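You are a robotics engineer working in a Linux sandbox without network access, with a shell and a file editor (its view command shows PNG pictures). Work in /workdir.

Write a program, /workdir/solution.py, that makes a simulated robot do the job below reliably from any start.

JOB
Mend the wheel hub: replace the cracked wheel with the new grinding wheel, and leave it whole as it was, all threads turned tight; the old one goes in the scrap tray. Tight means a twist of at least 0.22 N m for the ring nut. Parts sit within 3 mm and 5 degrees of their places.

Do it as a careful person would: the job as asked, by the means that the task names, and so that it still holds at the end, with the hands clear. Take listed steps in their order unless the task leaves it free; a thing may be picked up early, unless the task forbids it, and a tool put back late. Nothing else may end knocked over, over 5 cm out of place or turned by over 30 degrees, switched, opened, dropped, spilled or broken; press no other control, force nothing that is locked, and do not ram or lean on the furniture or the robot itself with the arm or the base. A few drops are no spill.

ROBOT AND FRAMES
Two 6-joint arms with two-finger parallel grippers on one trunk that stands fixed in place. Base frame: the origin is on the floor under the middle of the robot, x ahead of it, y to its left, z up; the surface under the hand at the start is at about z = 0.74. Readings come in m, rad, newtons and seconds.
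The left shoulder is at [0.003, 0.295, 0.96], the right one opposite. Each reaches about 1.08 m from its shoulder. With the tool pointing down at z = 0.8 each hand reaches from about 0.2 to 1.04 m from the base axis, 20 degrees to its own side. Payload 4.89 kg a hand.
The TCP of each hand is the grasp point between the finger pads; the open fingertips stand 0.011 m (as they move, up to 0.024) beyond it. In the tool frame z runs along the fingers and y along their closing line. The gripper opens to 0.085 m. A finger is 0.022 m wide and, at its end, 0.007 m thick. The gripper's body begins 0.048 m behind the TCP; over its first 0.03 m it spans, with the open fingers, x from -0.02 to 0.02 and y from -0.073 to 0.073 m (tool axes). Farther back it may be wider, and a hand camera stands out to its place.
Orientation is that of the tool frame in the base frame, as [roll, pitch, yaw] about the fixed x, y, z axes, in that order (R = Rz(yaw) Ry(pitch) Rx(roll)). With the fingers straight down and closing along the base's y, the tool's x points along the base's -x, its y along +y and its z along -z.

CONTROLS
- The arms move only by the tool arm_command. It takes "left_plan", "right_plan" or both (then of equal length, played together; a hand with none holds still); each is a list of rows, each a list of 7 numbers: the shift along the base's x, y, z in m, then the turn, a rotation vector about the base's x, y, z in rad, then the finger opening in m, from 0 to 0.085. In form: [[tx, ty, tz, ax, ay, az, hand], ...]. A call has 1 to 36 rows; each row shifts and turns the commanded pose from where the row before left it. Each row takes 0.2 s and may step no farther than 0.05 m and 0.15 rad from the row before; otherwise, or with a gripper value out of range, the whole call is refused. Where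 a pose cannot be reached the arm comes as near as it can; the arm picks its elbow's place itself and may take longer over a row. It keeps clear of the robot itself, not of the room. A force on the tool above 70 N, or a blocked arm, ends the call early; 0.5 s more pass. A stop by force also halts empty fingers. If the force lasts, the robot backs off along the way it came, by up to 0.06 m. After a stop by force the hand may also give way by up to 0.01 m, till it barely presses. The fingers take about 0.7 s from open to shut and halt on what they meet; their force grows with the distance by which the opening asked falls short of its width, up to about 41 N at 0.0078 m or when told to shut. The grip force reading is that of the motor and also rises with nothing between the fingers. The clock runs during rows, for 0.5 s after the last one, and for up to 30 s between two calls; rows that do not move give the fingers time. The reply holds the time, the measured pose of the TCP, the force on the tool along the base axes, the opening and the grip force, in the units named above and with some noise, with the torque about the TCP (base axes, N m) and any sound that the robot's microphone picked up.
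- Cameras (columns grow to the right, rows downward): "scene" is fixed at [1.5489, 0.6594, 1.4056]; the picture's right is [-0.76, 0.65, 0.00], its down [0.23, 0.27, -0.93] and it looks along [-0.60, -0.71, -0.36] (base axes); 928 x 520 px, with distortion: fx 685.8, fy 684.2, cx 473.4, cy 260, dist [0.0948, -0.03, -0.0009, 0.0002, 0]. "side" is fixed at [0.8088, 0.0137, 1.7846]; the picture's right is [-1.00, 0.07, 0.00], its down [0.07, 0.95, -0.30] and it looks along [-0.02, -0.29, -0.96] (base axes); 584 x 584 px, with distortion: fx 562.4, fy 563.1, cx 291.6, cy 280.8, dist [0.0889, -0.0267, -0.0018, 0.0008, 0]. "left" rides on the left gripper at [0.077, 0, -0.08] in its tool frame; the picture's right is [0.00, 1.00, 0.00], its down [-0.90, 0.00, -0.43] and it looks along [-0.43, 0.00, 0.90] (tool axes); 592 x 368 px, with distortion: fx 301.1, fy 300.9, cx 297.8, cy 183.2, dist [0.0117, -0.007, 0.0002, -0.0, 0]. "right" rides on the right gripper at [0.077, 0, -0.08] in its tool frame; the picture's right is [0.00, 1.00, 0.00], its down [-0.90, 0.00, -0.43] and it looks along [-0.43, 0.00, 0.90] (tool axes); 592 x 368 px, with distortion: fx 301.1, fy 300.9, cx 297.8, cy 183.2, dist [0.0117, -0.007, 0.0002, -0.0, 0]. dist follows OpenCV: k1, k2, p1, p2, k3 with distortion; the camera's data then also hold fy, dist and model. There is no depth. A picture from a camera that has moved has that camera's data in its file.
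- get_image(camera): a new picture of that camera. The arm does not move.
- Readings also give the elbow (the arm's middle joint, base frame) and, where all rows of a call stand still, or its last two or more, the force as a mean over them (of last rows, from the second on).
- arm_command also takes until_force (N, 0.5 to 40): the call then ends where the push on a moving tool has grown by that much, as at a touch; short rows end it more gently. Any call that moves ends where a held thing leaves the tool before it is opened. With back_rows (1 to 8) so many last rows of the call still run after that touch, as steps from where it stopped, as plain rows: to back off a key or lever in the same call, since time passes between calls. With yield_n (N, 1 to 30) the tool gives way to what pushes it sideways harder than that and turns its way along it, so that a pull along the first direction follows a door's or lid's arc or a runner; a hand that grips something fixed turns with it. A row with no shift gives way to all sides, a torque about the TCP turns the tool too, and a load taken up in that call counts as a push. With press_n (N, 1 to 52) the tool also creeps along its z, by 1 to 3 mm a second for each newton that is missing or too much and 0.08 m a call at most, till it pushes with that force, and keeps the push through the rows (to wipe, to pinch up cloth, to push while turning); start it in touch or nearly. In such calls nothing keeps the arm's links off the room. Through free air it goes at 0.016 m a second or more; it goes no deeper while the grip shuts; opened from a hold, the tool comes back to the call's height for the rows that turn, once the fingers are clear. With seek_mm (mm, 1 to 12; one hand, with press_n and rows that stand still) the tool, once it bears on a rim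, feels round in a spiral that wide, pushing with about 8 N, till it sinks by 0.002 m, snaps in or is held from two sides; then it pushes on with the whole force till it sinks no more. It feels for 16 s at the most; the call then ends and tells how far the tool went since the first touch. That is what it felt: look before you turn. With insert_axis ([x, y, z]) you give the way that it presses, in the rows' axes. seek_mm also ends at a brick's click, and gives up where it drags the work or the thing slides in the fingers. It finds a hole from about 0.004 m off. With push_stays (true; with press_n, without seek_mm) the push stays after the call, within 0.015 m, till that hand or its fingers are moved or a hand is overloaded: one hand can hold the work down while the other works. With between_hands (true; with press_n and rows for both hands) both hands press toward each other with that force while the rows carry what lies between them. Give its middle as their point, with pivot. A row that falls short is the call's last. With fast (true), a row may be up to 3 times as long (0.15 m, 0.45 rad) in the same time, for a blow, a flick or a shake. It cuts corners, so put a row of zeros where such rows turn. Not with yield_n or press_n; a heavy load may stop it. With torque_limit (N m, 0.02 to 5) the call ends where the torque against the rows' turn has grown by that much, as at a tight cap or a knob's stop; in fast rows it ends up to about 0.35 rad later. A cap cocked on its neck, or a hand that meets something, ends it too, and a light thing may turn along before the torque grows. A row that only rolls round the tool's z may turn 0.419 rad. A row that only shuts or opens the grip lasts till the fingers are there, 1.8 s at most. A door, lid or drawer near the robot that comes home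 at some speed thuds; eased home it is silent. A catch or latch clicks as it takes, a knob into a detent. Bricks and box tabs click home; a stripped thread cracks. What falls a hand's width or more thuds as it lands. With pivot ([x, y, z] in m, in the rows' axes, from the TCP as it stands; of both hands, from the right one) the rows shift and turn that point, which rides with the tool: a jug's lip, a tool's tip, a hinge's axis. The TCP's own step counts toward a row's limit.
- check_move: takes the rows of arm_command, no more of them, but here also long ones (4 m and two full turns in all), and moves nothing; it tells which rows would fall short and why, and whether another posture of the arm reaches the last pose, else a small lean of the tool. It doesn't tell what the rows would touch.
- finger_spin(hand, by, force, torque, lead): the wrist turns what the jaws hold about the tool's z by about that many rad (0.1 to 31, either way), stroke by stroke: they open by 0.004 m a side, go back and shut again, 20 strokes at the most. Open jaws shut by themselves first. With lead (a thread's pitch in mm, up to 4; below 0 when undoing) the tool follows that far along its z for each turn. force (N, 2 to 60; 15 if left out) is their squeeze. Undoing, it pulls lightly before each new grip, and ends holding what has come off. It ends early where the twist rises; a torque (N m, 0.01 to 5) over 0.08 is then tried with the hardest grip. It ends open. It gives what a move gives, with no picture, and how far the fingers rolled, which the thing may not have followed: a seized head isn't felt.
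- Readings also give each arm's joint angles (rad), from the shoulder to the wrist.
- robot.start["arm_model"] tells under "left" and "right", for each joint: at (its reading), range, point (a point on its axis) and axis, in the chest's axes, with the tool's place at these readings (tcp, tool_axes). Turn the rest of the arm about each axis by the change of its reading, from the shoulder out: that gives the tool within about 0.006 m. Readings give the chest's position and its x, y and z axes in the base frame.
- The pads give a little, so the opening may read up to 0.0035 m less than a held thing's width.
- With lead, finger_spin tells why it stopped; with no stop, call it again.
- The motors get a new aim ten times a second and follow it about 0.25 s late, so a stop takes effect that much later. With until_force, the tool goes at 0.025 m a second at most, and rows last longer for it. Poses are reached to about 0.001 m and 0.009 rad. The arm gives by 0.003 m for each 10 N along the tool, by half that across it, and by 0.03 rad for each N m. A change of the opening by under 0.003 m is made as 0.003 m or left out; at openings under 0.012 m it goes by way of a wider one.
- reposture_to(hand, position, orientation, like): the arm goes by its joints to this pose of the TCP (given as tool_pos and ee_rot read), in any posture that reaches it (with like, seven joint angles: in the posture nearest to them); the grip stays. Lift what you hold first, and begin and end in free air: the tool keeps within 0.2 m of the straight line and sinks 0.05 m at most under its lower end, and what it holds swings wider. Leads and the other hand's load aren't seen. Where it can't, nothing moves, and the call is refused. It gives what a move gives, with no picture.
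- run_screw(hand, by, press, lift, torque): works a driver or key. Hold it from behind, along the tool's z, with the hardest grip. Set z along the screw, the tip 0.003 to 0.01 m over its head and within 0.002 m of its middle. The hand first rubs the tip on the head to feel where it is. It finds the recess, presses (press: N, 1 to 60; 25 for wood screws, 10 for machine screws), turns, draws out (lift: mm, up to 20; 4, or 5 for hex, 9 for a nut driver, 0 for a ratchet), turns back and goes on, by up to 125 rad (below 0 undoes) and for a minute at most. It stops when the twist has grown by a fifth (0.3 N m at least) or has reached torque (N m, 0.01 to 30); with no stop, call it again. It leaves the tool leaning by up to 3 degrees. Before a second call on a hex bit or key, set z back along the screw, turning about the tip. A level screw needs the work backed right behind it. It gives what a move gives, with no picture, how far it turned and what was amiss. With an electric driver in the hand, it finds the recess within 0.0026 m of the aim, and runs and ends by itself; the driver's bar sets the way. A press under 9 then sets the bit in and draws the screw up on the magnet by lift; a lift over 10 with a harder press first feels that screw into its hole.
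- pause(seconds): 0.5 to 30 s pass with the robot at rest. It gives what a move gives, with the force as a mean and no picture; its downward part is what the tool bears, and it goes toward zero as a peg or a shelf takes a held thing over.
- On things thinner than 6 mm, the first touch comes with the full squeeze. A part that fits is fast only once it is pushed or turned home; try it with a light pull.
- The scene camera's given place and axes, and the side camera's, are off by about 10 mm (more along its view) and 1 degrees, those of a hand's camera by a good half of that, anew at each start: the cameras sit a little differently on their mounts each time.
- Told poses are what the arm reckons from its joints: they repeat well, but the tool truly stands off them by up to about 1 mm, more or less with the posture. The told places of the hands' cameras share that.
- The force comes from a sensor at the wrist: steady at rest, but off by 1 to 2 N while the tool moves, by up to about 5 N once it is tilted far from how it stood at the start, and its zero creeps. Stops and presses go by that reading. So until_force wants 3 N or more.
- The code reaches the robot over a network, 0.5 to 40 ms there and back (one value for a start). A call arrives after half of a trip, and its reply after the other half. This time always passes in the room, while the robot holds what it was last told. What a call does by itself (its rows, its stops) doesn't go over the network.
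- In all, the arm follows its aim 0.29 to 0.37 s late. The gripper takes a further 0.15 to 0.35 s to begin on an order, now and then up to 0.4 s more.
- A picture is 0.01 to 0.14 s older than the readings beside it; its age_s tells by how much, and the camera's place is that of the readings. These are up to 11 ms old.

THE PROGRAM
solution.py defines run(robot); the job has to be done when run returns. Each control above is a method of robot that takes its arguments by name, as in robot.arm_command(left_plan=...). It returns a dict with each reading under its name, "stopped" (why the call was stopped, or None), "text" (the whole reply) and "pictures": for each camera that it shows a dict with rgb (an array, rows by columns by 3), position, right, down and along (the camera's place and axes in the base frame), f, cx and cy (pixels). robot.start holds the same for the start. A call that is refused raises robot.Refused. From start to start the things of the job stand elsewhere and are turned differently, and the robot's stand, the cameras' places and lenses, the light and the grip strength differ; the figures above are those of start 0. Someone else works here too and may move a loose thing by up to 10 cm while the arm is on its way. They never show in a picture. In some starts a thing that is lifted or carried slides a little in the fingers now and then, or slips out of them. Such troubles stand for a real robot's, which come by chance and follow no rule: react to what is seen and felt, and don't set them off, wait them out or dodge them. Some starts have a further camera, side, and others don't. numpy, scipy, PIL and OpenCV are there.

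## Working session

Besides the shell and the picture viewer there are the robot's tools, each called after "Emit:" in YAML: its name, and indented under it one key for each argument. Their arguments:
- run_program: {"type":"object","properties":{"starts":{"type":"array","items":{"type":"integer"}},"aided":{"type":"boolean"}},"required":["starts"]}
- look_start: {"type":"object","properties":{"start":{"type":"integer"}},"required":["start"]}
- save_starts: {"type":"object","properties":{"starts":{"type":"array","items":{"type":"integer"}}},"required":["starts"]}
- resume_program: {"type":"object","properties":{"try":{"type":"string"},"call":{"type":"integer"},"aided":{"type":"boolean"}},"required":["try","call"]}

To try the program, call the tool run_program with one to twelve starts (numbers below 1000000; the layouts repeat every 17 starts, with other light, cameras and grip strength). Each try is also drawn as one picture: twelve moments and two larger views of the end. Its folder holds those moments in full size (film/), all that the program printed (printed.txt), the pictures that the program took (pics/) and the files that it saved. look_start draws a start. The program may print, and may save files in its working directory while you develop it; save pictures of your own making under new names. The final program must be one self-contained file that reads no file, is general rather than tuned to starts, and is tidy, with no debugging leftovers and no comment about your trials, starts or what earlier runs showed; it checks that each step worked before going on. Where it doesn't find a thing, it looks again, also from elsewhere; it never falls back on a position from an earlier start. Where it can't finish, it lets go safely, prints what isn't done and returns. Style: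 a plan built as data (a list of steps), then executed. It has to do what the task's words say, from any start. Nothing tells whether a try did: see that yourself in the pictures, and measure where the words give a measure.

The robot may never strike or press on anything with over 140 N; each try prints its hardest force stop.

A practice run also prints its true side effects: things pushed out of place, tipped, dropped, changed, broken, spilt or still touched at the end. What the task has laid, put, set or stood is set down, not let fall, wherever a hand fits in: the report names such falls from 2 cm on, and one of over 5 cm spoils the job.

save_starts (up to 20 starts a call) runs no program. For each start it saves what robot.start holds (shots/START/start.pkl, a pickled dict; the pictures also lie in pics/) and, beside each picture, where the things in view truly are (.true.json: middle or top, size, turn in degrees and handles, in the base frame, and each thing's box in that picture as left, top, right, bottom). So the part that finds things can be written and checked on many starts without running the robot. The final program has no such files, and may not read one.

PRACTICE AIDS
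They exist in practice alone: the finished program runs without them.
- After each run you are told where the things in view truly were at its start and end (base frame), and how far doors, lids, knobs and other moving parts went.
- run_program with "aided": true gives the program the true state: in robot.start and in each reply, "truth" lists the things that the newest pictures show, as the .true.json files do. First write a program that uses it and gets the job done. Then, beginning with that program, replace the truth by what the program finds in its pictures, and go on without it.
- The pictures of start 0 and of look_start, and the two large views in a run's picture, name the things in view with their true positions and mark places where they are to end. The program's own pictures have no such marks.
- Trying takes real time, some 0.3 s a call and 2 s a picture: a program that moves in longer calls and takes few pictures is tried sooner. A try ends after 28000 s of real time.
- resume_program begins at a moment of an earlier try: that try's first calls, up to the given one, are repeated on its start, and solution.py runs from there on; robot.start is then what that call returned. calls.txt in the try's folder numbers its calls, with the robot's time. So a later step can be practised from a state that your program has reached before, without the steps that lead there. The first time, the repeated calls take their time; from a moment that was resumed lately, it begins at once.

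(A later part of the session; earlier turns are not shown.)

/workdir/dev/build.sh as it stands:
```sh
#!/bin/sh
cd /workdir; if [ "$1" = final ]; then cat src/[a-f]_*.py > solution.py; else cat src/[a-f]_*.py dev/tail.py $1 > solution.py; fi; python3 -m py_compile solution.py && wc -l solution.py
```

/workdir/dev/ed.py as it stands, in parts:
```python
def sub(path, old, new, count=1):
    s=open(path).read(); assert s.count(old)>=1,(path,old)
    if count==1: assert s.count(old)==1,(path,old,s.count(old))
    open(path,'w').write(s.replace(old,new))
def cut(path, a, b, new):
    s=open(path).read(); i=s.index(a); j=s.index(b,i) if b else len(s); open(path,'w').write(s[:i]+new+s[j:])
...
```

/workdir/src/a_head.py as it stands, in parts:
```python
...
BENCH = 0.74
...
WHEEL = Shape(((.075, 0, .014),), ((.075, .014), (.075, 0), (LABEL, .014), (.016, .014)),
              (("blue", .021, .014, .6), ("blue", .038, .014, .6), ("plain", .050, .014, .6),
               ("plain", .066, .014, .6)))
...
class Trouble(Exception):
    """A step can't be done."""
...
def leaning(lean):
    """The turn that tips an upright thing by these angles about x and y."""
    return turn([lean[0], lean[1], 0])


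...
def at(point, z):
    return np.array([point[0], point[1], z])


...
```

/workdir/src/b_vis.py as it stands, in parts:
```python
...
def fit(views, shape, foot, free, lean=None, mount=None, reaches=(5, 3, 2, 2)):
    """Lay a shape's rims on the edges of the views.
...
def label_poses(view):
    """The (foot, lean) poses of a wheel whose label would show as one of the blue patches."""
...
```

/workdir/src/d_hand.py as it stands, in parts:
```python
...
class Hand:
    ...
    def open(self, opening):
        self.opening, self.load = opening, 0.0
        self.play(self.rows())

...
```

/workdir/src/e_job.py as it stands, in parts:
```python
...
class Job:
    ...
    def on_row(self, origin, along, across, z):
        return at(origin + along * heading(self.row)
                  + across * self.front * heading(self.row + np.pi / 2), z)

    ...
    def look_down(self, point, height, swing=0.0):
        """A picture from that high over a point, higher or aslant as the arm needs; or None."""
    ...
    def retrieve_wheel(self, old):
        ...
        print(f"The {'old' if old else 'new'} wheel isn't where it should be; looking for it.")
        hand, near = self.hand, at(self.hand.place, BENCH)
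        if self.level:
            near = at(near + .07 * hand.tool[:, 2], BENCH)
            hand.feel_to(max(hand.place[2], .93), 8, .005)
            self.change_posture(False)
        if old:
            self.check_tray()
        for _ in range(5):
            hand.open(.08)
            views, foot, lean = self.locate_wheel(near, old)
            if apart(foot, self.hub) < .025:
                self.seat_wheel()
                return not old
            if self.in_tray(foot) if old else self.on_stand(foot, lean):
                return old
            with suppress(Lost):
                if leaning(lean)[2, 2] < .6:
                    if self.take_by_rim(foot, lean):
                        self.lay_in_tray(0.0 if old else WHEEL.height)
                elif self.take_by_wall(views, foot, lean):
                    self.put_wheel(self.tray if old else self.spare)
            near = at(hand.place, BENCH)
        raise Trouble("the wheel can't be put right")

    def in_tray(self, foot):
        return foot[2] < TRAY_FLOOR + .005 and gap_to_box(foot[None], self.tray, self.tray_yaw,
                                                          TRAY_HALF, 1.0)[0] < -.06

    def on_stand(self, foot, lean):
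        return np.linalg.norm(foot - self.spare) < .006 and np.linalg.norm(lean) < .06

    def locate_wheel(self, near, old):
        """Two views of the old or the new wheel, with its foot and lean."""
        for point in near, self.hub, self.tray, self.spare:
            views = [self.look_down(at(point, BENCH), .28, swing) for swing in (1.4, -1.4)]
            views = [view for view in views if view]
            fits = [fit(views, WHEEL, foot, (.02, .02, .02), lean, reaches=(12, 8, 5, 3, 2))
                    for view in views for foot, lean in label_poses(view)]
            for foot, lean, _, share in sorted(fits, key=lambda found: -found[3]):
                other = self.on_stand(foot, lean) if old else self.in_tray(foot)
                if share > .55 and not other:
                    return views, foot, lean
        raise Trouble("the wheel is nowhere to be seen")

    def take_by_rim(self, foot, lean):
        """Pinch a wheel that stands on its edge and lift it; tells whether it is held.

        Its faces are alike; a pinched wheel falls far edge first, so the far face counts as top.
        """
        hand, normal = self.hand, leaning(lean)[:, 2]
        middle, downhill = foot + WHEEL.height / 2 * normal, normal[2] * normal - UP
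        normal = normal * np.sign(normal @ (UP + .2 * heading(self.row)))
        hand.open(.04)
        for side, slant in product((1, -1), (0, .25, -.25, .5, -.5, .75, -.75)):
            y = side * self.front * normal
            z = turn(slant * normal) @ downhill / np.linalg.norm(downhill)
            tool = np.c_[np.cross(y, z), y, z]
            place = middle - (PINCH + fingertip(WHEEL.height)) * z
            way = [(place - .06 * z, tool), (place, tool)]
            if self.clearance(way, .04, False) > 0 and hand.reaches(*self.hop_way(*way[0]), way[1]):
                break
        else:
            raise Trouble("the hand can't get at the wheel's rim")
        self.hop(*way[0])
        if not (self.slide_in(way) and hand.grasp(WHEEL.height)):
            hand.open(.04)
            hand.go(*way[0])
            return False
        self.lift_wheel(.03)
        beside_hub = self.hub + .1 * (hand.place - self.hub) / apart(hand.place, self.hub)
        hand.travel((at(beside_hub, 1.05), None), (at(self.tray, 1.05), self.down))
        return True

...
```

```bash
cd /workdir; cat src/a_head.py src/d_hand.py src/f_run.py
```

```text
"""Change the grinding wheel of the hub.

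The cap, nut, washer and flange come off from above and wait on the bench.  The wheels are
wider than the gripper opens, so they are pinched at the rim with the fingers level.  Every
place is measured in the pictures, with the hand camera calibrated on the hub itself.
"""
from contextlib import suppress
from dataclasses import dataclass
from itertools import product

import cv2
import numpy as np
from scipy.ndimage import map_coordinates
from scipy.optimize import least_squares
from scipy.signal import find_peaks
from scipy.spatial.transform import Rotation

BENCH = 0.74
UP = np.array([0.0, 0.0, 1.0])
PITCH = 0.002            # of the nut's thread
TWIST = 0.38             # N m that the nut is tightened to
TRAY_HALF, TRAY_FLOOR, TRAY_RIM = 0.105, BENCH + 0.004, BENCH + 0.025
STAND_TOP, STAND_RADIUS = BENCH + 0.060, 0.035
SPINDLE_TOP = BENCH + 0.137
MOUNT_PLAY = np.array([.005] * 3 + [.01] * 3)    # shift and turn that a hand camera may be off by


@dataclass(frozen=True)
class Shape:
    """A round thing; lengths in m, heights from its underside."""
    solids: tuple        # (radius, bottom, top) of its cylinders
    rims: tuple          # (radius, height) of the circles that show as edges
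    patches: tuple       # (colour, radius, height, share of that circle that must show it)
    bore: float = 0.0

    @property
    def radius(self):
        return self.solids[0][0]

    @property
    def height(self):
        return self.solids[-1][2]


@dataclass(frozen=True)
class Part:
    name: str
    shape: Shape
    seat: float          # height of its underside on the hub
    width: float         # where it is gripped
    tips: float          # height of the fingertips over its underside
    two_faced: bool = False    # whether it looks the same from both sides


LABEL = .0415            # radius of a wheel's blue label
WHEEL = Shape(((.075, 0, .014),), ((.075, .014), (.075, 0), (LABEL, .014), (.016, .014)),
              (("blue", .021, .014, .6), ("blue", .038, .014, .6), ("plain", .050, .014, .6),
               ("plain", .066, .014, .6)))
WHEEL_SEAT = BENCH + 0.070
FLANGE = Part("flange", Shape(((.0375, 0, .006), (.022, .006, .020)),
                              ((.0375, .006), (.0375, 0), (.022, .020), (.016, .020), (.016, 0)),
                              (("plain", .031, .006, .7), ("plain", .019, .020, .7)), .016),
              BENCH + .084, .044, .009)
WASHER = Part("washer", Shape(((.0255, 0, .006),),
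                              ((.0255, .0057), (.0255, .0003), (.0128, .0053), (.0128, .0007)),
                              (("gold", .019, .006, .7),), .0128), BENCH + .104, .052, .001, True)
NUT = Part("nut", Shape(((.0207, 0, .014),),
                        ((.0207, .014), (.0207, .0005), (.0125, .014), (.0125, .001)),
                        (("dark", .0165, .014, .7),), .0125), BENCH + .110, .041, .002, True)
CAP = Part("cap", Shape(((.0158, 0, .014), (.0142, .014, .016)),
                        ((.0142, .016), (.0158, .014), (.0158, .0003), (.0079, 0)),
                        (("red", .010, .016, .8),)), BENCH + .125, .032, .002)
HUB = Shape(((.075, 0, .014), (.0375, .014, .020), (.022, .020, .034), (.026, .034, .040),
             (.021, .040, .054), (.016, .055, .071)),
            ((.075, .014), (LABEL, .014), (.0375, .020), (.016, .070)),
            (("red", .008, .071, .8), ("blue", .040, .014, .2), ("plain", .052, .014, .6),
             ("plain", .066, .014, .6)))


class Trouble(Exception):
    """A step can't be done."""


class Lost(Trouble):
    """A part has left the hand, or isn't where it should be."""


def turn(vector):
    return Rotation.from_rotvec(vector).as_matrix()


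def leaning(lean):
    """The turn that tips an upright thing by these angles about x and y."""
    return turn([lean[0], lean[1], 0])


def lean_of(normal):
    way = np.arctan2(normal[0], -normal[1])
    return np.arccos(np.clip(normal[2], -1, 1)) * heading(way)[:2]


def heading(angle):
    return np.array([np.cos(angle), np.sin(angle), 0.0])


def bearing(a, b):
    return float(np.arctan2(b[1] - a[1], b[0] - a[0]))


def at(point, z):
    return np.array([point[0], point[1], z])


def apart(a, b):
    return float(np.hypot(a[0] - b[0], a[1] - b[1]))


def fingertip(opening):
    """How far the fingertips stand beyond the TCP."""
    return np.sqrt(.0575 ** 2 - (opening / 2 - .0055) ** 2) - .033


# ---------------------------------------------------------------- moving

class Hand:
    """One hand: its readings, its moves and its camera."""

    def __init__(self, robot, side):
        self.robot, self.side, self.reply = robot, side, robot.start
        self.arm = Arm(robot.start, side)
        self.opening = min(self.width, .085)
        self.load = 0.0      # width of what it carries
        self.mount = np.zeros(6)
        picture = robot.start["pictures"][side]
        self.camera_place = self.tool.T @ (np.array(picture["position"]) - self.place)
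        self.camera_axes = camera_axes(picture) @ self.tool

    def reading(self, name):
        return np.array(self.reply[f"{self.side}_{name}"], float)

    @property
    def place(self):
        return self.reading("tool_pos")

    @property
    def tool(self):
        return Rotation.from_euler("xyz", self.reading("ee_rot")).as_matrix()

    @property
    def width(self):
        return float(self.reading("width"))

    @property
    def wrist(self):
        """The wrist's roll about the tool's z."""
        return self.reading("joint angles")[6] * np.sign(self.arm.axes[6] @ self.arm.tool[:, 2])

    def rows(self, shift=(0, 0, 0), spin=(0, 0, 0), count=1):
        return [[float(x) / count for x in (*shift, *spin)] + [float(self.opening)]] * count

    def play(self, rows, **options):
        """Run rows; tells whether they were stopped."""
        for first in range(0, len(rows), 36):
            self.reply = self.robot.arm_command(**{f"{self.side}_plan": rows[first:first + 36]},
                                                **options)
            stopped = bool(self.reply["stopped"])
            if stopped and self.load and not options:
                self.reply = self.robot.pause(seconds=.8)
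            self.check_load()
            if stopped:
                return True
        return False

    def check_load(self):
        if self.width < .65 * self.load:
            self.load = 0.0
            raise Lost("it slipped out of the fingers")

    def way(self, poses, step, swing):
        place, tool, rows = self.place, self.tool, []
        for next_place, next_tool in poses:
            next_tool = tool if next_tool is None else next_tool
            shift, spin = next_place - place, Rotation.from_matrix(next_tool @ tool.T).as_rotvec()
            count = max(1, np.linalg.norm(shift) / step, np.linalg.norm(spin) / swing)
            rows += self.rows(shift, spin, int(np.ceil(count)))
            place, tool = next_place, next_tool
        return rows

    def reaches(self, *poses):
        """Whether the arm gets through these (place, tool) poses from where it stands."""
        reply = self.robot.check_move(**{f"{self.side}_plan": self.way(poses, 1.0, 3.2)})
        return "every row is in reach" in reply["text"]

    def checked_way(self, poses, step, swing):
        rows = self.way(poses, step, swing)
        if len(rows) > 1 and not self.reaches(*poses):
            raise Trouble("a pose is out of reach")
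        return rows

    def travel(self, *poses):
        """Go through these poses in free air."""
        step, swing = (.025, .07) if self.load else (.04, .13)
        for way in poses, poses[-1:]:
            if self.play(self.checked_way(way, step, swing) + self.rows()):
                raise Trouble("the hand was stopped on its way")
            if np.linalg.norm(self.place - poses[-1][0]) < .006:
                return
        raise Trouble("the hand doesn't get to its pose")

    def go(self, place, tool=None):
        self.travel((place, tool))

    def settle(self, place, tool):
        """Go to a pose and take up the play of the joints."""
        for _ in range(3):
            off = Rotation.from_matrix(tool @ self.tool.T).magnitude()
            if np.linalg.norm(place - self.place) < .0004 and off < .005:
                return
            self.go(place, tool)

    def feel(self, place, tool=None, force=4, step=.003):
        """Go slowly toward a pose; tells whether the hand met something."""
        return self.play(self.checked_way([(place, tool)], step, .03), until_force=force)

    def feel_to(self, z, force=4, step=.003):
        return self.feel(at(self.place, z), None, force, step)

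    def press(self, force, **options):
        self.play(self.rows(count=3), press_n=force, insert_axis=[0, 0, -1], **options)

    def roll_rows(self, angle, rise=0.0, step=.39):
        """Rows that roll the downward hand till its wrist stands at angle."""
        by = angle - self.wrist
        return self.rows(rise * UP, -by * UP, int(abs(by) / step) + 1)

    def open(self, opening):
        self.opening, self.load = opening, 0.0
        self.play(self.rows())

    def grasp(self, width):
        """Close on something of that width; tells whether it is held.

        Empty fingers stop short, since their tips reach farther down as they shut.
        """
        self.open(width - .008)
        if abs(self.width - width) < .003:
            self.opening, self.load = 0.0, width
        return bool(self.load)

    def reposture(self, choices, level):
        """Change the arm's posture, to the first of these poses that it can go to."""
        for place, tool in choices:
            joints = self.arm.joints(place, tool, level)
            if joints is None:
                continue
            try:
                self.reply = self.robot.reposture_to(
                    hand=self.side, position=place.tolist(), like=joints.tolist(),
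                    orientation=Rotation.from_matrix(tool).as_euler("xyz").tolist())
            except self.robot.Refused:
                continue
            if abs(self.reading("joint angles") - joints).max() < .3:
                return True
        return False

    def view(self, picture):
        """A picture of this hand's camera, placed by the hand's own readings."""
        tool = camera_axes(picture).T @ self.camera_axes
        half, tip = self.width / 2, fingertip(self.width)
        pad = [(x, y, z) for x in (-.013, .013) for y, z in (
            (half - .001, tip), (half + .010, tip),
            (half - .001, tip - .04), (half + .018, tip - .04))]
        link = [(x, y, z) for x in (-.02, .02) for y, z in (
            (half, tip - .038), (half + .032, tip - .042), (.01, -.055), (.075, -.06))]
        fingers = [self.place + np.array(corners) * [1, side, 1] @ tool.T
                   for corners in (pad, link) for side in (-1, 1)]
        return View({**picture, "position": self.place + tool @ self.camera_place},
                    self.mount, fingers)

    def look(self):
        return self.view(self.robot.get_image(camera=self.side)["pictures"][self.side])


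PLAN = [
    ("find the hub", Job.find_hub),
    ("measure the hub", Job.calibrate),
    ("find the new wheel, the tray and room on the bench", Job.survey),
    ("take the cap off", Job.remove, CAP, 35),
    ("unscrew the nut", Job.remove_nut),
    ("take the washer off", Job.remove, WASHER),
    ("take the flange off", Job.remove, FLANGE),
    ("lay the cracked wheel in the scrap tray", Job.scrap_old_wheel),
    ("put the new wheel on", Job.fit_new_wheel),
    ("put the flange on", Job.refit, FLANGE),
    ("put the washer on", Job.refit, WASHER),
    ("set the nut on the thread", Job.set_nut_on),
    ("start the nut", Job.start_nut),
    ("tighten the nut", Job.tighten_nut),
    ("push the cap on", Job.refit_cap),
    ("check the hub and the tray", Job.inspect),
]


def run(robot):
    job = Job(robot)
    for number, (name, step, *arguments) in enumerate(PLAN):
        try:
            step(job, *arguments)
        except (Trouble, robot.Refused) as trouble:
            print(f"Couldn't {name}: {trouble}.")
            print("Not done: " + "; ".join(later[0] for later in PLAN[number:]) + ".")
            job.let_go()
            return
    print("The new wheel is on, the hub is whole and tight, and the old wheel is in the tray.")
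```

```bash
cd /workdir; rm -rf dev/src_v5; cp -r src dev/src_v5; cat dev/ed.py; cat dev/x_both.py; cat dev/x_edge.py; cat dev/tail.py
```

```text
def sub(path, old, new, count=1):
    s=open(path).read(); assert s.count(old)>=1,(path,old)
    if count==1: assert s.count(old)==1,(path,old,s.count(old))
    open(path,'w').write(s.replace(old,new))
def cut(path, a, b, new):
    s=open(path).read(); i=s.index(a); j=s.index(b,i) if b else len(s); open(path,'w').write(s[:i]+new+s[j:])
H,V,A,D,J,R=['/workdir/src/'+n+'.py' for n in('a_head','b_vis','c_arm','d_hand','e_job','f_run')]

import random
if random.random()<.35: exec("\n# ---- fault injection: stand each wheel on its edge once\nimport random\n_rng=random.Random(); _done=set()\ndef _stand(job,key):\n    if key in _done: return\n    _done.add(key); hand=job.hand\n    for _ in range(300):\n        along=_rng.uniform(.11,.14) if key=='new' else _rng.uniform(-.27,-.2)\n        yaw=job.row-np.radians(_rng.uniform(20,100)); t=sideways(yaw,np.radians(_rng.uniform(35,60)),1)@turn([0,0,-np.pi/2])\n        if t[2,0]<0: t=t@turn([0,0,np.pi])\n        mid=job.on_row(job.hub,along,0,(BENCH if key=='new' else TRAY_FLOOR)+.075); p=mid-.07*t[:,2]\n        if key=='new' and abs(heading(yaw)@heading(job.row))>.5: continue\n        way=[(at(hand.place,1.0),hand.tool),(p+.15*UP,t),(p+.01*UP,t),(p-.06*t[:,2],t)]\n        if job.clearance(way[1:],.04)>.003 and hand.reaches(*way): break\n    else: _log('INJECT none'); return\n    hand.travel(*way[:3]); hand.feel_to(p[2]-.01,3,.002); hand.open(.04); hand.go(*way[3]); hand.go(*way[1])\n    _log('INJECT',key,mid); raise Lost('x')\n_lay,_mount=Job.lay_in_tray,Job.mount_new_wheel\ndef lay_in_tray(job,*a):\n    if job.level: _stand(job,'old')\n    return _lay(job,*a)\ndef mount_new_wheel(job):\n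    _stand(job,'new'); return _mount(job)\nJob.lay_in_tray,Job.mount_new_wheel=lay_in_tray,mount_new_wheel\nPLAN=PLAN[:9]\n")
else: exec("\n# ---- fault injection: drop each wheel once\nimport random\n_rng=random.Random(); _done=set(); _travel=Hand.travel\ndef travel(self,*poses):\n    who=[sys._getframe(k).f_code.co_name for k in (1,2)]\n    key='old' if 'lay_in_tray' in who else 'new' if 'mount_new_wheel' in who or 'fetch_new_wheel' in who else None\n    if key and key not in _done and self.load==WHEEL.height and ('fetch_new_wheel' not in who or _rng.random()<.35):\n        _done.add(key); f=_rng.uniform(0,1)\n        p,t=between([(self.place,self.tool),poses[-1]],20)[int(f*20)]\n        _travel(self,(p,t)); self.play(self.way([(at(self.place,_rng.choice([.835,self.place[2]-.005])),None)],.005,.1),until_force=3)\n        _log('INJECT',key,who,round(f,2),self.place)\n        self.load=0; d=0\n        for d in (.05,.035,.02,.01,0):\n            q=self.arm.joints(self.place-d*self.tool[:,2],self.tool,True)\n            if q is not None and abs(q[5])<2.64: break\n        self.opening=.045; self.play(self.rows(-d*self.tool[:,2],count=3)+self.rows(count=5))\n        self.play(self.rows(.02*self.tool[:,0],count=4),until_force=8)\n        self.load=WHEEL.height; self.opening=0; self.play(self.rows(count=2))\n    return _travel(self,*poses)\nHand.travel=travel\n\n")
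PLAN=PLAN[:9]

# ---- fault injection: stand each wheel on its edge once
import random
_rng=random.Random(); _done=set()
def _stand(job,key):
    if key in _done: return
    _done.add(key); hand=job.hand
    for _ in range(300):
        along=_rng.uniform(.11,.14) if key=='new' else _rng.uniform(-.27,-.2)
        yaw=job.row-np.radians(_rng.uniform(20,100)); t=sideways(yaw,np.radians(_rng.uniform(35,60)),1)@turn([0,0,-np.pi/2])
        if t[2,0]<0: t=t@turn([0,0,np.pi])
        mid=job.on_row(job.hub,along,0,(BENCH if key=='new' else TRAY_FLOOR)+.075); p=mid-.07*t[:,2]
        if key=='new' and abs(heading(yaw)@heading(job.row))>.5: continue
        way=[(at(hand.place,1.0),hand.tool),(p+.15*UP,t),(p+.01*UP,t),(p-.06*t[:,2],t)]
        if job.clearance(way[1:],.04)>.003 and hand.reaches(*way): break
    else: _log('INJECT none'); return
    hand.travel(*way[:3]); hand.feel_to(p[2]-.01,3,.002); hand.open(.04); hand.go(*way[3]); hand.go(*way[1])
    _log('INJECT',key,mid); raise Lost('x')
_lay,_mount=Job.lay_in_tray,Job.mount_new_wheel
def lay_in_tray(job,*a):
    if job.level: _stand(job,'old')
    return _lay(job,*a)
def mount_new_wheel(job):
    _stand(job,'new'); return _mount(job)
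Job.lay_in_tray,Job.mount_new_wheel=lay_in_tray,mount_new_wheel
PLAN=PLAN[:9]


# ---- dev logging
import pickle, sys, traceback
np.set_printoptions(precision=4, suppress=True, linewidth=220)
_LOG=open('log.txt','w'); _n=[0]
def _log(*a): print(*a,file=_LOG,flush=True)
def _tr(r,pre='   T'):
    T=r.get('truth')
    if T:
        T=T['things'] if isinstance(T,dict) else T
        _log(pre,'; '.join(f"{t['name'][:9]} {t.get('centre')} t{t.get('tilt')}" for t in T if t['name'] not in('leaflet','hub tray')))
_play=Hand.play
def play(self,rows,**o):
    f=sys._getframe(1); names=[]
    while f and len(names)<3: names.append(f.f_code.co_name); f=f.f_back
    try: return _play(self,rows,**o)
    finally:
        L=self.reply; h=self.side
        extra=[l[:200] for l in L['text'].split('\n') if not l.startswith(('left_','right_','t:','chest')) and 'joints allow' not in l and 'the force on the tool changed' not in l]
        _log(f"{L['t']:.1f} {'<'.join(names):34s} p={self.place} F={L[h+'_contact_force']} Tz={L[h+'_torque'][2]} w={self.width} {'STOP' if L['stopped'] else ''}",o or '',extra or '')
Hand.play=play
def look(self):
    r=self.robot.get_image(camera=self.side); v=self.view(r['pictures'][self.side]); _n[0]+=1
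    _log('LOOK',_n[0],sys._getframe(1).f_code.co_name,sys._getframe(2).f_code.co_name); _tr(r)
    pickle.dump(dict(picture=r['pictures'][self.side],reply={k:x for k,x in self.reply.items() if k not in('pictures','arm_model')},side=self.side,mount=self.mount,truth=r.get('truth'),who=sys._getframe(1).f_code.co_name,cam=(self.camera_place,self.camera_axes),load=self.load),open(f'look{_n[0]:02d}.pkl','wb'))
    return v
Hand.look=look
def _wrap(name):
    f=globals()[name]
    def g(*a,**k):
        r=f(*a,**k); _log('  ',name,[np.round(x,4) if not isinstance(x,tuple) else (round(x[0],2),x[1]) for x in r]); return r
    globals()[name]=g
for _x in('fit','search','find_tray'): _wrap(_x)
_wih=Job.wheel_in_hand
def wheel_in_hand(self):
    r=_wih(self); _log('  WHEEL SLIDE',r); return r
Job.wheel_in_hand=wheel_in_hand
_reaches=Hand.reaches
def reaches(self,*p):
    r=_reaches(self,*p)
    if not r: _log('  NOREACH',sys._getframe(1).f_code.co_name,[q[0] for q in p])
    return r
Hand.reaches=reaches
_bw=Job.best_way
def best_way(self,c,f,what,level=True):
    r=_bw(self,c,f,what,level); _log('  WAY',what,np.degrees(r[0]-self.row).round(1),r[1:],round(self.clearance(between(f(*r)[0],2),f(*r)[1],level),4)); return r
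Job.best_way=best_way
_lw=Job.locate_wheel
def locate_wheel(self,*a):
    r=_lw(self,*a); _log('  WHEEL AT',r[1]+leaning(r[2])[:,2]*.007,'tilt',np.degrees(np.linalg.norm(r[2])).round(1)); return r
Job.locate_wheel=locate_wheel
def _step(name,step):
    def g(job,*a):
        _log('==',name)
        try: step(job,*a)
        except Exception: _log(traceback.format_exc()); raise
        if name.startswith('find the new'): _log('  hub',job.hub,'spare',job.spare,'tray',job.tray,job.tray_yaw,'row',job.row,'spots',list(job.spots.values()),'mount',job.hand.mount)
    return g
PLAN=[(n,_step(n,s),*a) for n,s,*a in PLAN]
```

```bash
cd /workdir; cat src/b_vis.py src/c_arm.py
```

```text
# ---------------------------------------------------------------- seeing

FLAT = (0, 1), (np.pi, 1)            # tilts that a loose part may have, and in how many directions
ASLANT = (.3, 8), (.6, 12), (.9, 12), (1.25, 18), (np.pi / 2, 24), (1.9, 18), (2.3, 12), (2.7, 8)


def leans(tilts):
    return [tilt * heading(2 * np.pi * k / ways)[:2] for tilt, ways in tilts for k in range(ways)]


def camera_axes(picture):
    axes = np.array([picture[key] for key in ("right", "down", "along")], float)
    return Rotation.from_matrix(axes).as_matrix()


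class View:
    """A picture with its camera.

    mount is the shift and turn of a hand camera from its told pose; fingers are convex bodies,
    given by their corners, that stand in the picture.
    """

    def __init__(self, picture, mount=np.zeros(6), fingers=()):
        self.told, self.told_axes = np.array(picture["position"], float), camera_axes(picture)
        self.focus = np.array([picture["f"], picture.get("fy", picture["f"])], float)
        self.centre = np.array([picture["cx"], picture["cy"]], float)
        self.dist = np.array(picture.get("dist", np.zeros(5)), float)
        self.remount(mount)
        self.soft = cv2.GaussianBlur(np.asarray(picture["rgb"], np.float32)[..., :3], (0, 0), .9)
        self.size = np.array(self.soft.shape[1::-1])
        self.colours = self._colours(self.soft)
        self.tone = np.log(self.soft + .4 * np.median(self.soft) + 5)
        self.dx = cv2.Sobel(self.tone, cv2.CV_32F, 1, 0, scale=1 / 8)
        self.dy = cv2.Sobel(self.tone, cv2.CV_32F, 0, 1, scale=1 / 8)
        self.grain = float(np.median(np.linalg.norm(self.dx, axis=2))) + .002
        clear = np.ones(self.size[::-1], np.uint8)
        for corners in fingers:
            cv2.fillConvexPoly(clear, cv2.convexHull(self.project(corners).astype(np.int32)), 0)
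        self.clear = cv2.erode(clear, np.ones((5, 5), np.uint8), borderValue=0).astype(bool)

    def remount(self, mount):
        self.place = self.told + self.told_axes.T @ mount[:3]
        self.axes = turn(mount[3:]) @ self.told_axes

    @staticmethod
    def _colours(soft):
        logs = np.log(soft + 6)
        warm, cool = logs[..., 0] - logs[..., 1], logs[..., 2] - logs[..., 1]
        greyish = (abs(warm) < .4) & (abs(cool) < .5)
        if greyish.any():
            warm, cool = warm - np.median(warm[greyish]), cool - np.median(cool[greyish])
        bright = soft.max(axis=2)
        plain = (abs(warm) < .25) & (abs(cool) < .3)
        return {"red": (warm > .55) & (warm > -1.3 * cool),
                "gold": (cool < -.45) & (warm > .05) & (warm < -cool),
                "blue": cool - warm > .35,
                "plain": plain,
                "dark": (bright < .85 * np.median(bright)) & (abs(warm) < .4) & (abs(cool) < .4)}

    def project(self, points):
        local = (points - self.place) @ self.axes.T
        flat = local[..., :2] / np.maximum(local[..., 2:], 1e-3)
        flat = np.clip(flat, -4, 4)
        x, y = flat[..., 0], flat[..., 1]
        k1, k2, p1, p2, k3 = self.dist
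        r2 = np.minimum(x * x + y * y, 2.0)
        gain = 1 + r2 * (k1 + r2 * (k2 + r2 * k3))
        bent = np.stack([x * gain + 2 * p1 * x * y + p2 * (r2 + 2 * x * x),
                         y * gain + 2 * p2 * x * y + p1 * (r2 + 2 * y * y)], -1)
        return np.where(local[..., 2:] > .01, bent * self.focus + self.centre, -1e3)

    def rays(self, pixels):
        """The directions in which these pixels look."""
        bent = (pixels - self.centre) / self.focus
        flat = cv2.undistortPoints(bent[:, None], np.eye(3), self.dist)
        rays = np.c_[flat[:, 0], np.ones(len(flat))] @ self.axes
        return rays / np.linalg.norm(rays, axis=1, keepdims=True)

    def index(self, pixels):
        whole = np.clip(np.rint(pixels).astype(int), 0, self.size - 1)
        return whole[..., 1], whole[..., 0]

    def slope(self, pixels, normals):
        """How sharply the colour changes at these pixels along these directions."""
        where = [pixels[..., 1], pixels[..., 0]]
        total = 0
        for channel in range(3):
            dx, dy = (map_coordinates(d[..., channel], where, order=1, mode="nearest")
                      for d in (self.dx, self.dy))
            total = total + (dx * normals[..., 0] + dy * normals[..., 1]) ** 2
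        return np.sqrt(total)


def circles(rims, count):
    """Points round these (radius, height) circles, and the way that each circle runs there."""
    angles = np.arange(count) * 2 * np.pi / count
    ring = np.c_[np.cos(angles), np.sin(angles), np.zeros(count)]
    points = np.concatenate([radius * ring + height * UP for radius, height in rims])
    return points, np.tile(np.cross(UP, ring), (len(rims), 1))


def unhidden(shape, points, eye):
    """Which points of a shape its own solids leave in sight; eye is counted from its foot."""
    ray = eye[..., None, :] - points
    rise, sense = np.maximum(abs(ray[..., 2]), 1e-4), np.sign(ray[..., 2])
    nearest = -(points[:, :2] * ray[..., :2]).sum(-1) / ((ray[..., :2] ** 2).sum(-1) + 1e-12)
    seen = np.ones(ray.shape[:-1], bool)
    for radius, bottom, top in shape.solids:
        beyond = sense * ((bottom + top) / 2 - points[:, 2]) + (top - bottom) / 2
        enter = np.maximum(beyond - (top - bottom), 0) / rise
        leave = np.maximum(beyond / rise, enter)
        least, first, last = (np.linalg.norm(points[:, :2] + far[..., None] * ray[..., :2], axis=-1)
                              for far in (np.clip(nearest, enter, leave), enter, leave))
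        seen &= ((beyond <= .0015) | (least > radius - .0002)
                 | (np.maximum(first, last) < shape.bore + .0002))
    return seen


def outline(view, shape, feet, count, lean=np.eye(3)):
    """The rims of a shape standing at feet: points, pixels, edge normals and which show."""
    points, runs = circles(shape.rims, count)
    world = feet[..., None, :] + points @ lean.T
    pixels = view.project(world)
    along = view.project(world + 1e-4 * runs @ lean.T) - pixels
    normals = along[..., ::-1] * [1, -1] / (np.linalg.norm(along, axis=-1, keepdims=True) + 1e-9)
    shown = unhidden(shape, points, (view.place - feet) @ lean) & view.clear[view.index(pixels)]
    return points, pixels, normals, shown


def colour_match(view, shape, feet):
    """0 to 1: how well the picture has the shape's colours if it stands at feet."""
    match = np.ones(len(feet))
    for colour, radius, height, share in shape.patches:
        live = np.flatnonzero(match > .3)
        points, _ = circles([(radius, height)], 16)
        where = view.index(view.project(feet[live, None] + points))
        shown = view.clear[where]
        hits = (view.colours[colour][where] & shown).sum(1) / np.maximum(shown.sum(1), 10)
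        match[live] *= np.minimum(hits / share, 1)
    return match


def edge_match(view, shape, feet, lean=np.eye(3)):
    """0 to 1: how well the picture has the shape's edges if it stands at feet."""
    _, pixels, normals, shown = outline(view, shape, feet, 32, lean)
    where = view.index(pixels)
    dx, dy = view.dx[where], view.dy[where]
    nx, ny = normals[..., :1], normals[..., 1:]
    across = np.linalg.norm(dx * nx + dy * ny, axis=-1)
    along = np.linalg.norm(dy * nx - dx * ny, axis=-1)
    strength = np.maximum(across - along, 0)
    strength = strength / (strength + 2.5 * view.grain)
    return (strength * shown).sum(1) / np.maximum(shown.sum(1), .4 * shown.shape[1])


def grid(middle, reach, step):
    ticks = np.arange(-reach, reach + step / 2, step)
    x, y = np.meshgrid(ticks, ticks)
    return np.asarray(middle) + np.c_[x.ravel(), y.ravel(), np.zeros(x.size)]


def search(view, shape, middle, reach, most=4):
    """The best places, as (score, foot), for a shape at the height of middle and around it."""
    step = max(.002, reach / 150)
    feet = grid(middle, reach, step)
    colour = colour_match(view, shape, feet)
    feet, colour = feet[colour > .5], colour[colour > .5]
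    if not len(feet):
        return []
    scores = colour * np.concatenate([edge_match(view, shape, feet[i:i + 2000])
                                      for i in range(0, len(feet), 2000)])
    found = []
    while len(found) < most and scores.max() > 0:
        near = grid(feet[scores.argmax()], step, step / 3)
        fine = colour_match(view, shape, near) * edge_match(view, shape, near)
        found.append((float(fine.max()), near[fine.argmax()]))
        scores[np.linalg.norm(feet - found[-1][1], axis=1) < .02] = 0
    return sorted(found, key=lambda item: -item[0])


def trace(view, shape, foot, lean, reach):
    """The picture's edges within reach pixels of the rims: points, edges, normals, share found."""
    points, pixels, normals, shown = outline(view, shape, foot, 72, lean)
    points, pixels, normals = points[shown], pixels[shown], normals[shown]
    shifts = np.arange(-reach - .5, reach + .6, .5)
    slope = view.slope(pixels[:, None] + shifts[:, None] * normals[:, None], normals[:, None])
    before, here, after = slope[:, :-2], slope[:, 1:-1], slope[:, 2:]
    peaks = here * ((here >= before) & (here > after) & (here > 2.5 * view.grain))
    best = (peaks * np.exp(-.5 * (shifts[1:-1] / reach) ** 2)).argmax(1)
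    rows = np.arange(len(best))
    found = peaks[rows, best] > 0
    wide = view.slope(pixels[:, None] + (shifts[1 + best, None] + [-1, 0, 1])[..., None]
                      * normals[:, None], normals[:, None])
    bend = np.minimum(wide[:, 0] - 2 * wide[:, 1] + wide[:, 2], -1e-9)
    shift = shifts[1 + best] + np.clip((wide[:, 0] - wide[:, 2]) / (2 * bend), -.5, .5)
    edges = pixels + shift[:, None] * normals
    share = (found & (abs(shift) < 1.5)).sum() / max(len(found), .3 * len(shown))
    return points[found], edges[found], normals[found], share


def fit(views, shape, foot, free, lean=None, mount=None, reaches=(5, 3, 2, 2)):
    """Lay a shape's rims on the edges of the views.

    free: how far the foot may be off in x, y and z.  A lean, and the hand camera's mount, are
    fitted too where they are given.  Gives foot, lean, mount and the share of the rims that met
    an edge.
    """
    start = np.r_[foot, np.zeros(2) if lean is None else lean, np.zeros(6)]
    spread = np.r_[free, np.full(2, .2) * (lean is not None), MOUNT_PLAY * (mount is not None)]
    loose = spread > 0
    state = np.r_[start[:5], np.zeros(6) if mount is None else mount]

    def unpack(values):
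        state[loose] = start[loose] + values * spread[loose]
        if mount is not None:
            for view in views:
                view.remount(state[5:])
        return state[:3], leaning(state[3:5])

    def misses(values):
        place, tilt = unpack(values)
        errors = np.concatenate([((view.project(place + points @ tilt.T) - edges) * normals).sum(1)
                                 for view, (points, edges, normals, _) in zip(views, traces)])
        return np.r_[np.sign(errors) * np.sqrt(np.log1p((errors / .7) ** 2)), values]

    values = (state - start)[loose] / spread[loose]
    for reach in reaches:
        traces = [trace(view, shape, *unpack(values), reach) for view in views]
        values = least_squares(misses, values, max_nfev=15).x
    place, tilt = unpack(values)
    share = np.mean([trace(view, shape, place, tilt, 2)[3] for view in views])
    return place.copy(), state[3:5].copy(), state[5:].copy(), float(share)


def resting_pose(views, shape, near):
    """Middle and axis of a shape that lies near a place, any way up; None if it isn't there."""
    half = shape.height / 2
    ray = near + half * UP - views[-1].place
    column = near + np.outer(np.arange(BENCH, SPINDLE_TOP, .002) - near[2], ray / ray[2])
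    near = column[sum(edge_match(view, shape, column) for view in views).argmax()] + half * UP
    span = max(.012, shape.radius / 2)
    middles = np.concatenate([grid(near + z * UP, span, span / 6)
                              for z in np.linspace(-span, span, 9)])

    def guess(lean):
        feet = middles - half * leaning(lean)[:, 2]
        scores = sum(edge_match(view, shape, feet, leaning(lean)) for view in views)
        return scores.max(), feet[scores.argmax()], lean

    fits = []
    for tilts in FLAT, ASLANT:
        guesses = [guess(lean) for lean in leans(tilts)]
        fits += [fit(views, shape, foot, (.005, .005, .005), lean, reaches=(8, 5, 3, 2))
                 for _, foot, lean in sorted(guesses, key=lambda found: -found[0])[:12]]
        foot, lean, _, _ = max(fits, key=lambda found: found[3])
        foot, lean, _, share = fit(views, shape, foot, (.005, .005, .005), lean)
        axis = leaning(lean)[:, 2]
        flat = abs(axis[2]) > .985
        if flat and share > .84:
            break
    if share < (.68 if abs(axis[2]) > .5 else .73):
        return None
    return foot + half * axis, np.sign(axis[2]) * UP if flat else axis


def rough_mount(views, shape, foot):
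    """A first foot and mount, from where each of these views by itself puts a shape."""
    middle = shape.height / 2 * UP
    sights = [(view, view.project(found + middle))
              for view in views for _, found in search(view, shape, foot, .04, 1)]

    def misses(values):
        for view, _ in sights:
            view.remount(values[2:] * MOUNT_PLAY)
        point = foot + middle + at(values[:2], 0) * .02
        errors = [(view.project(point) - pixel) / 2 for view, pixel in sights]
        return np.concatenate(errors + [values])

    values = least_squares(misses, np.zeros(8), loss="soft_l1").x
    return foot + at(values[:2], 0) * .02, values[2:] * MOUNT_PLAY


def edge_on(view, radius, middle, way):
    """How far a level disc, seen edge on, has moved along way, by the near end of its rim."""
    slides = np.arange(.015, -.006, -.0002)
    toward = middle + slides[:, None] * way - view.place
    reach = np.hypot(toward[:, 0], toward[:, 1])
    side = np.sign(np.cross(way, toward[0])[2])
    angles = np.arctan2(toward[:, 1], toward[:, 0]) + side * np.arcsin(radius / reach)
    ends = at(view.place, middle[2]) + reach.mean() * np.array([heading(a) for a in angles])
    pixels = view.project(ends + np.linspace(-.003, .003, 7)[:, None, None] * UP)
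    normals = np.gradient(pixels, axis=1)
    normals /= np.linalg.norm(normals, axis=-1, keepdims=True)
    slope = view.slope(pixels, normals).mean(0)
    peaks, found = find_peaks(slope, prominence=3 * view.grain, wlen=13)
    sharp = found["prominences"]
    return slides[peaks[sharp > .5 * sharp.max()][0]] if len(peaks) else 0.0


def label_poses(view):
    """The (foot, lean) poses of a wheel whose label would show as one of the blue patches."""
    def misses(pose, rays):
        normal = leaning(pose[3:])[:, 2]
        far = (pose[:3] - view.place) @ normal / (rays @ normal)
        return np.linalg.norm(view.place + far[:, None] * rays - pose[:3], axis=1) - LABEL

    blue, poses = view.colours["blue"].astype(np.uint8), []
    for patch in cv2.findContours(blue, cv2.RETR_EXTERNAL, cv2.CHAIN_APPROX_NONE)[0]:
        if cv2.contourArea(patch) < 400:
            continue
        rays = view.rays(patch[::3, 0])
        middle = rays.mean(0)
        middle = view.place + middle * LABEL / np.linalg.norm(rays - middle, axis=1).max()
        for lean in leans([(0, 1), (.6, 4), (1.5, 8)]):
            pose = least_squares(misses, np.r_[middle, lean], args=(rays,), loss="cauchy",
                                 f_scale=.002, x_scale=[.01] * 3 + [.1] * 2, max_nfev=60).x
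            normal = leaning(pose[3:])[:, 2]
            foot, lean = pose[:3] - WHEEL.height * normal, lean_of(normal)
            known = any(np.linalg.norm(foot - other) + .1 * np.linalg.norm(lean - other_lean) < .005
                        for other, other_lean in poses)
            facing = normal @ (view.place - foot) > 0
            if BENCH - .04 < foot[2] < SPINDLE_TOP + .04 and facing and not known:
                poses.append((foot, lean))
    return poses


def from_above(view, image, middle, reach, step):
    """An image of the view laid out on the level plane through middle, and where it is known."""
    points = grid(middle, reach, step)
    side = int(round(np.sqrt(len(points))))
    where = view.index(view.project(points).reshape(side, side, 2))
    return image[where], view.clear[where], points.reshape(side, side, 3)


def blots(view, shape, middle, reach):
    """The places, as (score, foot), where a patch of a shape's colour has about its size."""
    step = .001
    marked, known, points = from_above(view, view.colours[shape.patches[0][0]],
                                       middle + shape.height * UP, reach, step)
    patches, _ = cv2.findContours(np.uint8(marked & known), cv2.RETR_LIST, cv2.CHAIN_APPROX_NONE)
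    found = []
    for patch in patches:
        (column, row), sides, _ = cv2.minAreaRect(patch)
        if min(sides) * step > .3 * shape.radius and 1 < max(sides) * step / shape.radius < 2.6:
            found.append((.55 * cv2.contourArea(patch) / np.prod(sides),
                          at(points[int(row), int(column)], middle[2])))
    return found


def likely(view, shape, middle, reach):
    """The places, best first, where a shape may lie any way up."""
    return sorted(search(view, shape, middle, reach) + blots(view, shape, middle, reach),
                  key=lambda hit: -hit[0])


def find_tray(view, middle, reach):
    """The square that best covers the red of the view: share of it seen red, middle, heading."""
    step = max(.002, reach / 120)
    reach += 1.5 * TRAY_HALF
    high, known, points = from_above(view, view.colours["red"], at(middle, TRAY_RIM), reach, step)
    low, known_low, _ = from_above(view, view.colours["red"], at(middle, BENCH), reach, step)
    votes = np.where(high & low, 1, -.4).astype(np.float32) * (known & known_low)
    side = int(round(TRAY_HALF / step)) * 2 + 1
    centre = ((len(votes) - 1) / 2,) * 2
    best = (0.0, at(middle, TRAY_FLOOR), 0.0)
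    for degrees in np.arange(0, 90, 1.5):
        warp = cv2.getRotationMatrix2D(centre, degrees, 1)
        cover = cv2.boxFilter(cv2.warpAffine(votes, warp, votes.shape), -1, (side, side),
                              borderType=cv2.BORDER_CONSTANT)
        if cover.max() > best[0]:
            rows, columns = np.nonzero(cover > cover.max() - .002)
            pixel = cv2.invertAffineTransform(warp) @ [columns.mean(), rows.mean(), 1]
            best = (float(cover.max()), at(points[0, 0, :2] + pixel * step, TRAY_FLOOR),
                    np.radians(degrees))
    return best


def bare_bench(view, seed, room):
    """Points with that much bare bench round them, on the stretch of bench nearest to seed."""
    step = .004
    smooth = cv2.GaussianBlur(view.tone, (0, 0), 1.2)
    slope = np.sqrt((cv2.Sobel(smooth, cv2.CV_32F, 1, 0, scale=1 / 8) ** 2
                     + cv2.Sobel(smooth, cv2.CV_32F, 0, 1, scale=1 / 8) ** 2).sum(2))
    marked = (slope > max(.016, 4 * np.median(slope))) | ~view.colours["plain"]
    marked = cv2.dilate(marked.astype(np.uint8), np.ones((3, 3), np.uint8)).astype(bool)
    marked, known, points = from_above(view, marked, at(seed, BENCH), .36, step)
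    free = np.pad(known & ~marked, 1).astype(np.uint8)
    roomy = cv2.distanceTransform(free, cv2.DIST_L2, 5)[1:-1, 1:-1] * step > room
    if not roomy.any():
        return np.zeros((0, 3))
    _, labels = cv2.connectedComponents(roomy.astype(np.uint8))
    nearest = np.linalg.norm(points[roomy] - at(seed, BENCH), axis=1).argmin()
    return points[labels == labels[roomy][nearest]]


# ---------------------------------------------------------------- reaching

def downward(yaw):
    """Fingers straight down, with the hand camera looking toward yaw."""
    return turn(yaw * UP) @ np.diag([-1.0, 1.0, -1.0])


def sideways(yaw, pitch, front):
    """Fingers toward yaw, pitched down, one over the other, with the camera to the front."""
    z = heading(yaw) * np.cos(pitch) - UP * np.sin(pitch)
    x = front * heading(yaw + np.pi / 2)
    return np.c_[x, np.cross(z, x), z]


def line_of_balls(a, b, radius, count):
    return np.c_[np.linspace(a, b, count), np.full(count, radius)]


class Arm:
    """The kinematics of one arm."""

    def __init__(self, start, side):
        model, chest = start["arm_model"][side], np.array(start["chest position"])
        self.range = np.array(model["range"])
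        self.points, self.axes = np.array(model["point"]) + chest, np.array(model["axis"], float)
        self.tcp, self.tool = np.array(model["tcp"]) + chest, np.array(model["tool_axes"]).T
        self.points, self.axes, self.tcp, self.tool = self.forward(-np.array(model["at"]))
        self.base = self.points[0]
        self.sense = np.sign(self.axes[0, 2])
        self.upper = self.points[3, 2] - self.base[2]
        self.lower = self.points[4, 2] - self.points[3, 2]
        self.aside = self.points[5, 1] - self.base[1]
        self.link = self.points[6, 0] - self.points[5, 0]
        self.hand = abs(self.tcp[1] - self.points[5, 1])

    def forward(self, joints):
        """The joints' points and axes, the TCP and the tool's axes."""
        spin, shift, points, axes = np.eye(3), np.zeros(3), [], []
        for point, axis, angle in zip(self.points, self.axes, joints):
            points.append(spin @ point + shift)
            axes.append(spin @ axis)
            step = turn(axis * angle)
            shift, spin = spin @ (point - step @ point) + shift, spin @ step
        return np.array(points), np.array(axes), spin @ self.tcp + shift, spin @ self.tool

    def joints(self, place, tool, level=False):
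        """Joint angles for a pose, or None.

        The forearm ends behind the wrist, or above it in the posture for level fingers.
        """
        z = tool[:, 2]
        wrist = place - self.hand * z - self.base
        if np.hypot(*wrist[:2]) < abs(self.aside) + .02:
            return None
        swing = np.arctan2(wrist[1], wrist[0]) - np.arcsin(self.aside / np.hypot(*wrist[:2]))
        ahead = heading(swing)
        link = np.cross(z, np.cross(UP, ahead))
        link /= np.linalg.norm(link) + 1e-9
        link *= np.sign(-link[2] if level else link @ ahead)
        out, up = (wrist - self.link * link) @ ahead, (wrist - self.link * link)[2]
        fold = ((out ** 2 + up ** 2 - self.upper ** 2 - self.lower ** 2)
                / (2 * self.upper * self.lower))
        if abs(fold) > 1:
            return None
        elbow = np.arccos(fold)
        lift = np.arctan2(out, up) - np.arctan2(self.lower * np.sin(elbow),
                                                self.upper + self.lower * fold)
        bend = lift + elbow - np.arctan2(-link[2], link @ ahead)
        bend = (bend - self.range[4, 0]) % (2 * np.pi) + self.range[4, 0]
        joints = np.array([self.sense * swing, lift, 0, elbow, bend, 0, 0])
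        for joint, column in ((5, 2), (6, 0)):
            _, axes, _, now = self.forward(joints)
            joints[joint] = np.arctan2(np.cross(now[:, column], tool[:, column]) @ axes[joint],
                                       now[:, column] @ tool[:, column])
        within = np.all(joints >= self.range[:, 0]) and np.all(joints <= self.range[:, 1])
        return joints if within and .19 < elbow < 2.76 and .3 < abs(joints[5]) < 2.69 else None

    def balls(self, joints, opening):
        """Forearm, wrist, camera and knuckles as balls: rows of x, y, z, radius."""
        points, _, tcp, tool = self.forward(joints)
        z = tool[:, 2]
        wrist = tcp - self.hand * z
        balls = [line_of_balls(points[3], points[4], .042, 14),
                 line_of_balls(points[4] + .16 * (points[4] - points[5]), points[5], .042, 6),
                 line_of_balls(points[5], wrist + .1 * (wrist - points[5]), .042, 5),
                 line_of_balls(wrist - .02 * z, tcp - .10 * z, .041, 9),
                 [np.r_[tcp + tool @ [.077, 0, -.085], .028]],
                 [np.r_[tcp + tool @ [-.045, 0, -.095], .025]]]
        wide = opening / .085
        knuckle = np.array([.013, .057 + .006 * wide, -.064 - .022 * wide])
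        joint = np.array([.013, .026 + opening / 2, fingertip(opening) - .051])
        for mirror in ([1, 1, 1], [-1, 1, 1], [1, -1, 1], [-1, -1, 1]):
            balls.append(line_of_balls(tcp + tool @ (knuckle * mirror),
                                       tcp + tool @ (joint * mirror), .007, 4))
        return np.concatenate(balls)


def gap_to(beyond):
    """Distance to a solid, from how far each point lies beyond each of its faces."""
    return np.linalg.norm(np.maximum(beyond, 0), axis=1) + np.minimum(beyond.max(1), 0)


def gap_to_box(points, middle, yaw, half, top):
    local = (points - middle) @ turn(yaw * UP)
    return gap_to(np.c_[abs(local[:, :2]) - half, points[:, 2] - top])


def gap_to_post(points, middle, radius, top):
    return gap_to(np.c_[np.linalg.norm((points - middle)[:, :2], axis=1) - radius,
                        points[:, 2] - top])
```

```bash
cd /workdir; cat > /tmp/p.py <<'EOF'
import sys; sys.path.insert(0,'dev')
from ed import *
sub(J,'''        for _ in range(5):
            hand.open(.08)
            views, foot, lean = self.locate_wheel(near, old)''','''        for too_steep in 1.2, .9, 1.2, .9, .9:
            hand.open(.08)
            views, foot, lean = self.locate_wheel(near, old)''')
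sub(J,'''                if leaning(lean)[2, 2] < .6:
''','''                if np.linalg.norm(lean) > too_steep:
''')
cut(J,'''        for point in near, self.hub, self.tray, self.spare:
            views = [self.look_down''','''    def take_by_rim''','''        points = [near, self.hub, self.tray, self.spare]
        points += [self.on_row(point, 0, across, BENCH) for across in (.12, -.08) for point in points]
        for swings, point in product(((1.4, -1.4), (0, 2.6)), points):
            views = [self.look_down(at(point, BENCH), .28, swing) for swing in swings]
            views = [view for view in views if view]
            fits = [fit(views, WHEEL, foot, (.02, .02, .02), lean, reaches=(12, 8, 5, 3, 2))
                    for view in views for foot, lean in label_poses(view)]
            for foot, lean, _, share in sorted(fits, key=lambda found: -found[3]):
                other = self.on_stand(foot, lean) if old else self.in_tray(foot)
                lowest = foot[2] - WHEEL.radius * np.sin(np.linalg.norm(lean))
                if share > .55 and lowest > BENCH - .012 and not other:
                    return views, foot, lean
        raise Trouble("the wheel is nowhere to be seen")

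''')
EOF
python3 /tmp/p.py; awk 'length>100' src/*.py; grep -n "points += \[self.on_row" src/e_job.py
```

```text
        points += [self.on_row(point, 0, across, BENCH) for across in (.12, -.08) for point in points]
937:        points += [self.on_row(point, 0, across, BENCH) for across in (.12, -.08) for point in points]
```

```bash
cd /workdir; cat > /tmp/p.py <<'EOF'
import sys; sys.path.insert(0,'dev')
from ed import *
sub(J,'''        points += [self.on_row(point, 0, across, BENCH) for across in (.12, -.08) for point in points]
''','''        points += [self.on_row(point, 0, .12, BENCH) for point in points]
''')
EOF
python3 /tmp/p.py; awk 'length>100' src/*.py; dev/build.sh dev/x_both.py; cat dev/sum.py
```

```text
1973 solution.py
import sys,re,glob,numpy as np
for d in sorted(sum([glob.glob(f'/workdir/runs/{a}*') for a in sys.argv[1:]],[])):
    L=open(d+'/log.txt').read().split('\n'); out=[]
    step=''; last={}; prev=''
    for i,l in enumerate(L):
        if l.startswith('=='): step=l[3:28]
        m=re.match(r'([\d.]+) (\S+)\s+p=(\[.*?\]) F=(\[.*?\]) Tz=(\S+) w=(\S+) (STOP)?',l)
        if m:
            who=m[2]; F=eval(m[4]); extra=re.findall(r"\[['\"].*",l); extra=extra[0] if extra else ''; extra=re.sub(r"'stops so far[^']*',?","",extra)
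            exp=any(k in who for k in('set_down','lower_onto','push_home','nut_is_caught','tighten_nut<g','feel<feel_to<lay_in','feel<put_wheel','feel_to<travel',' travel<travel<go x'))
            if 'seek' in l: out.append(f"  {step} SEEK{re.findall(r'seek_mm.: (.+?)}',l)[0]} {m[1]} {re.findall(r'touch: (.*?])',l)}")
            elif m[7] and not exp or re.search('thud|crack|short|reach',extra) or max(map(abs,F))>14 and 'press' not in who: out.append(f'  {step} {l[:115]} {extra[:150]}')
            elif 'open<grasp' in who and min(abs(float(m[6])-w) for w in(.014,.032,.041,.044,.052,.0634))>.002: out.append(f'  {step} EMPTY {l[:115]}')
        if l.startswith('   T'):
            for n,c in re.findall(r'([a-z][a-z ]+?) (\[.*?\])',l[5:]): last[n.strip()]=np.array(eval(c))
            tl=dict((n.strip(),t) for n,t in re.findall(r'([a-z][a-z ]+?) \[.*?\] (t\w+)',l[5:]))
        if 'INJECT' in l: out.append('  '+l)
        if 'WHEEL AT' in l: out.append(f"{l} new {last.get('grinding')}{tl.get('grinding')} old {last.get('cracked w')}{tl.get('cracked w')}")
        if 'WHEEL SLIDE' in l: out.append(f"  {l.strip()} true {last.get('grinding')}")
        if l.startswith('LOOK') and 'confirm' in l and 'confirm' not in prev: out.append(f'  {step} refind')
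        if l.startswith('LOOK'): prev=l
        if 'Trouble' in l and 'raise' not in l or 'Error' in l or 'NOREACH' in l: out.append('  '+l[:200])
    print('##',d[14:]); print('\n'.join(out))
```

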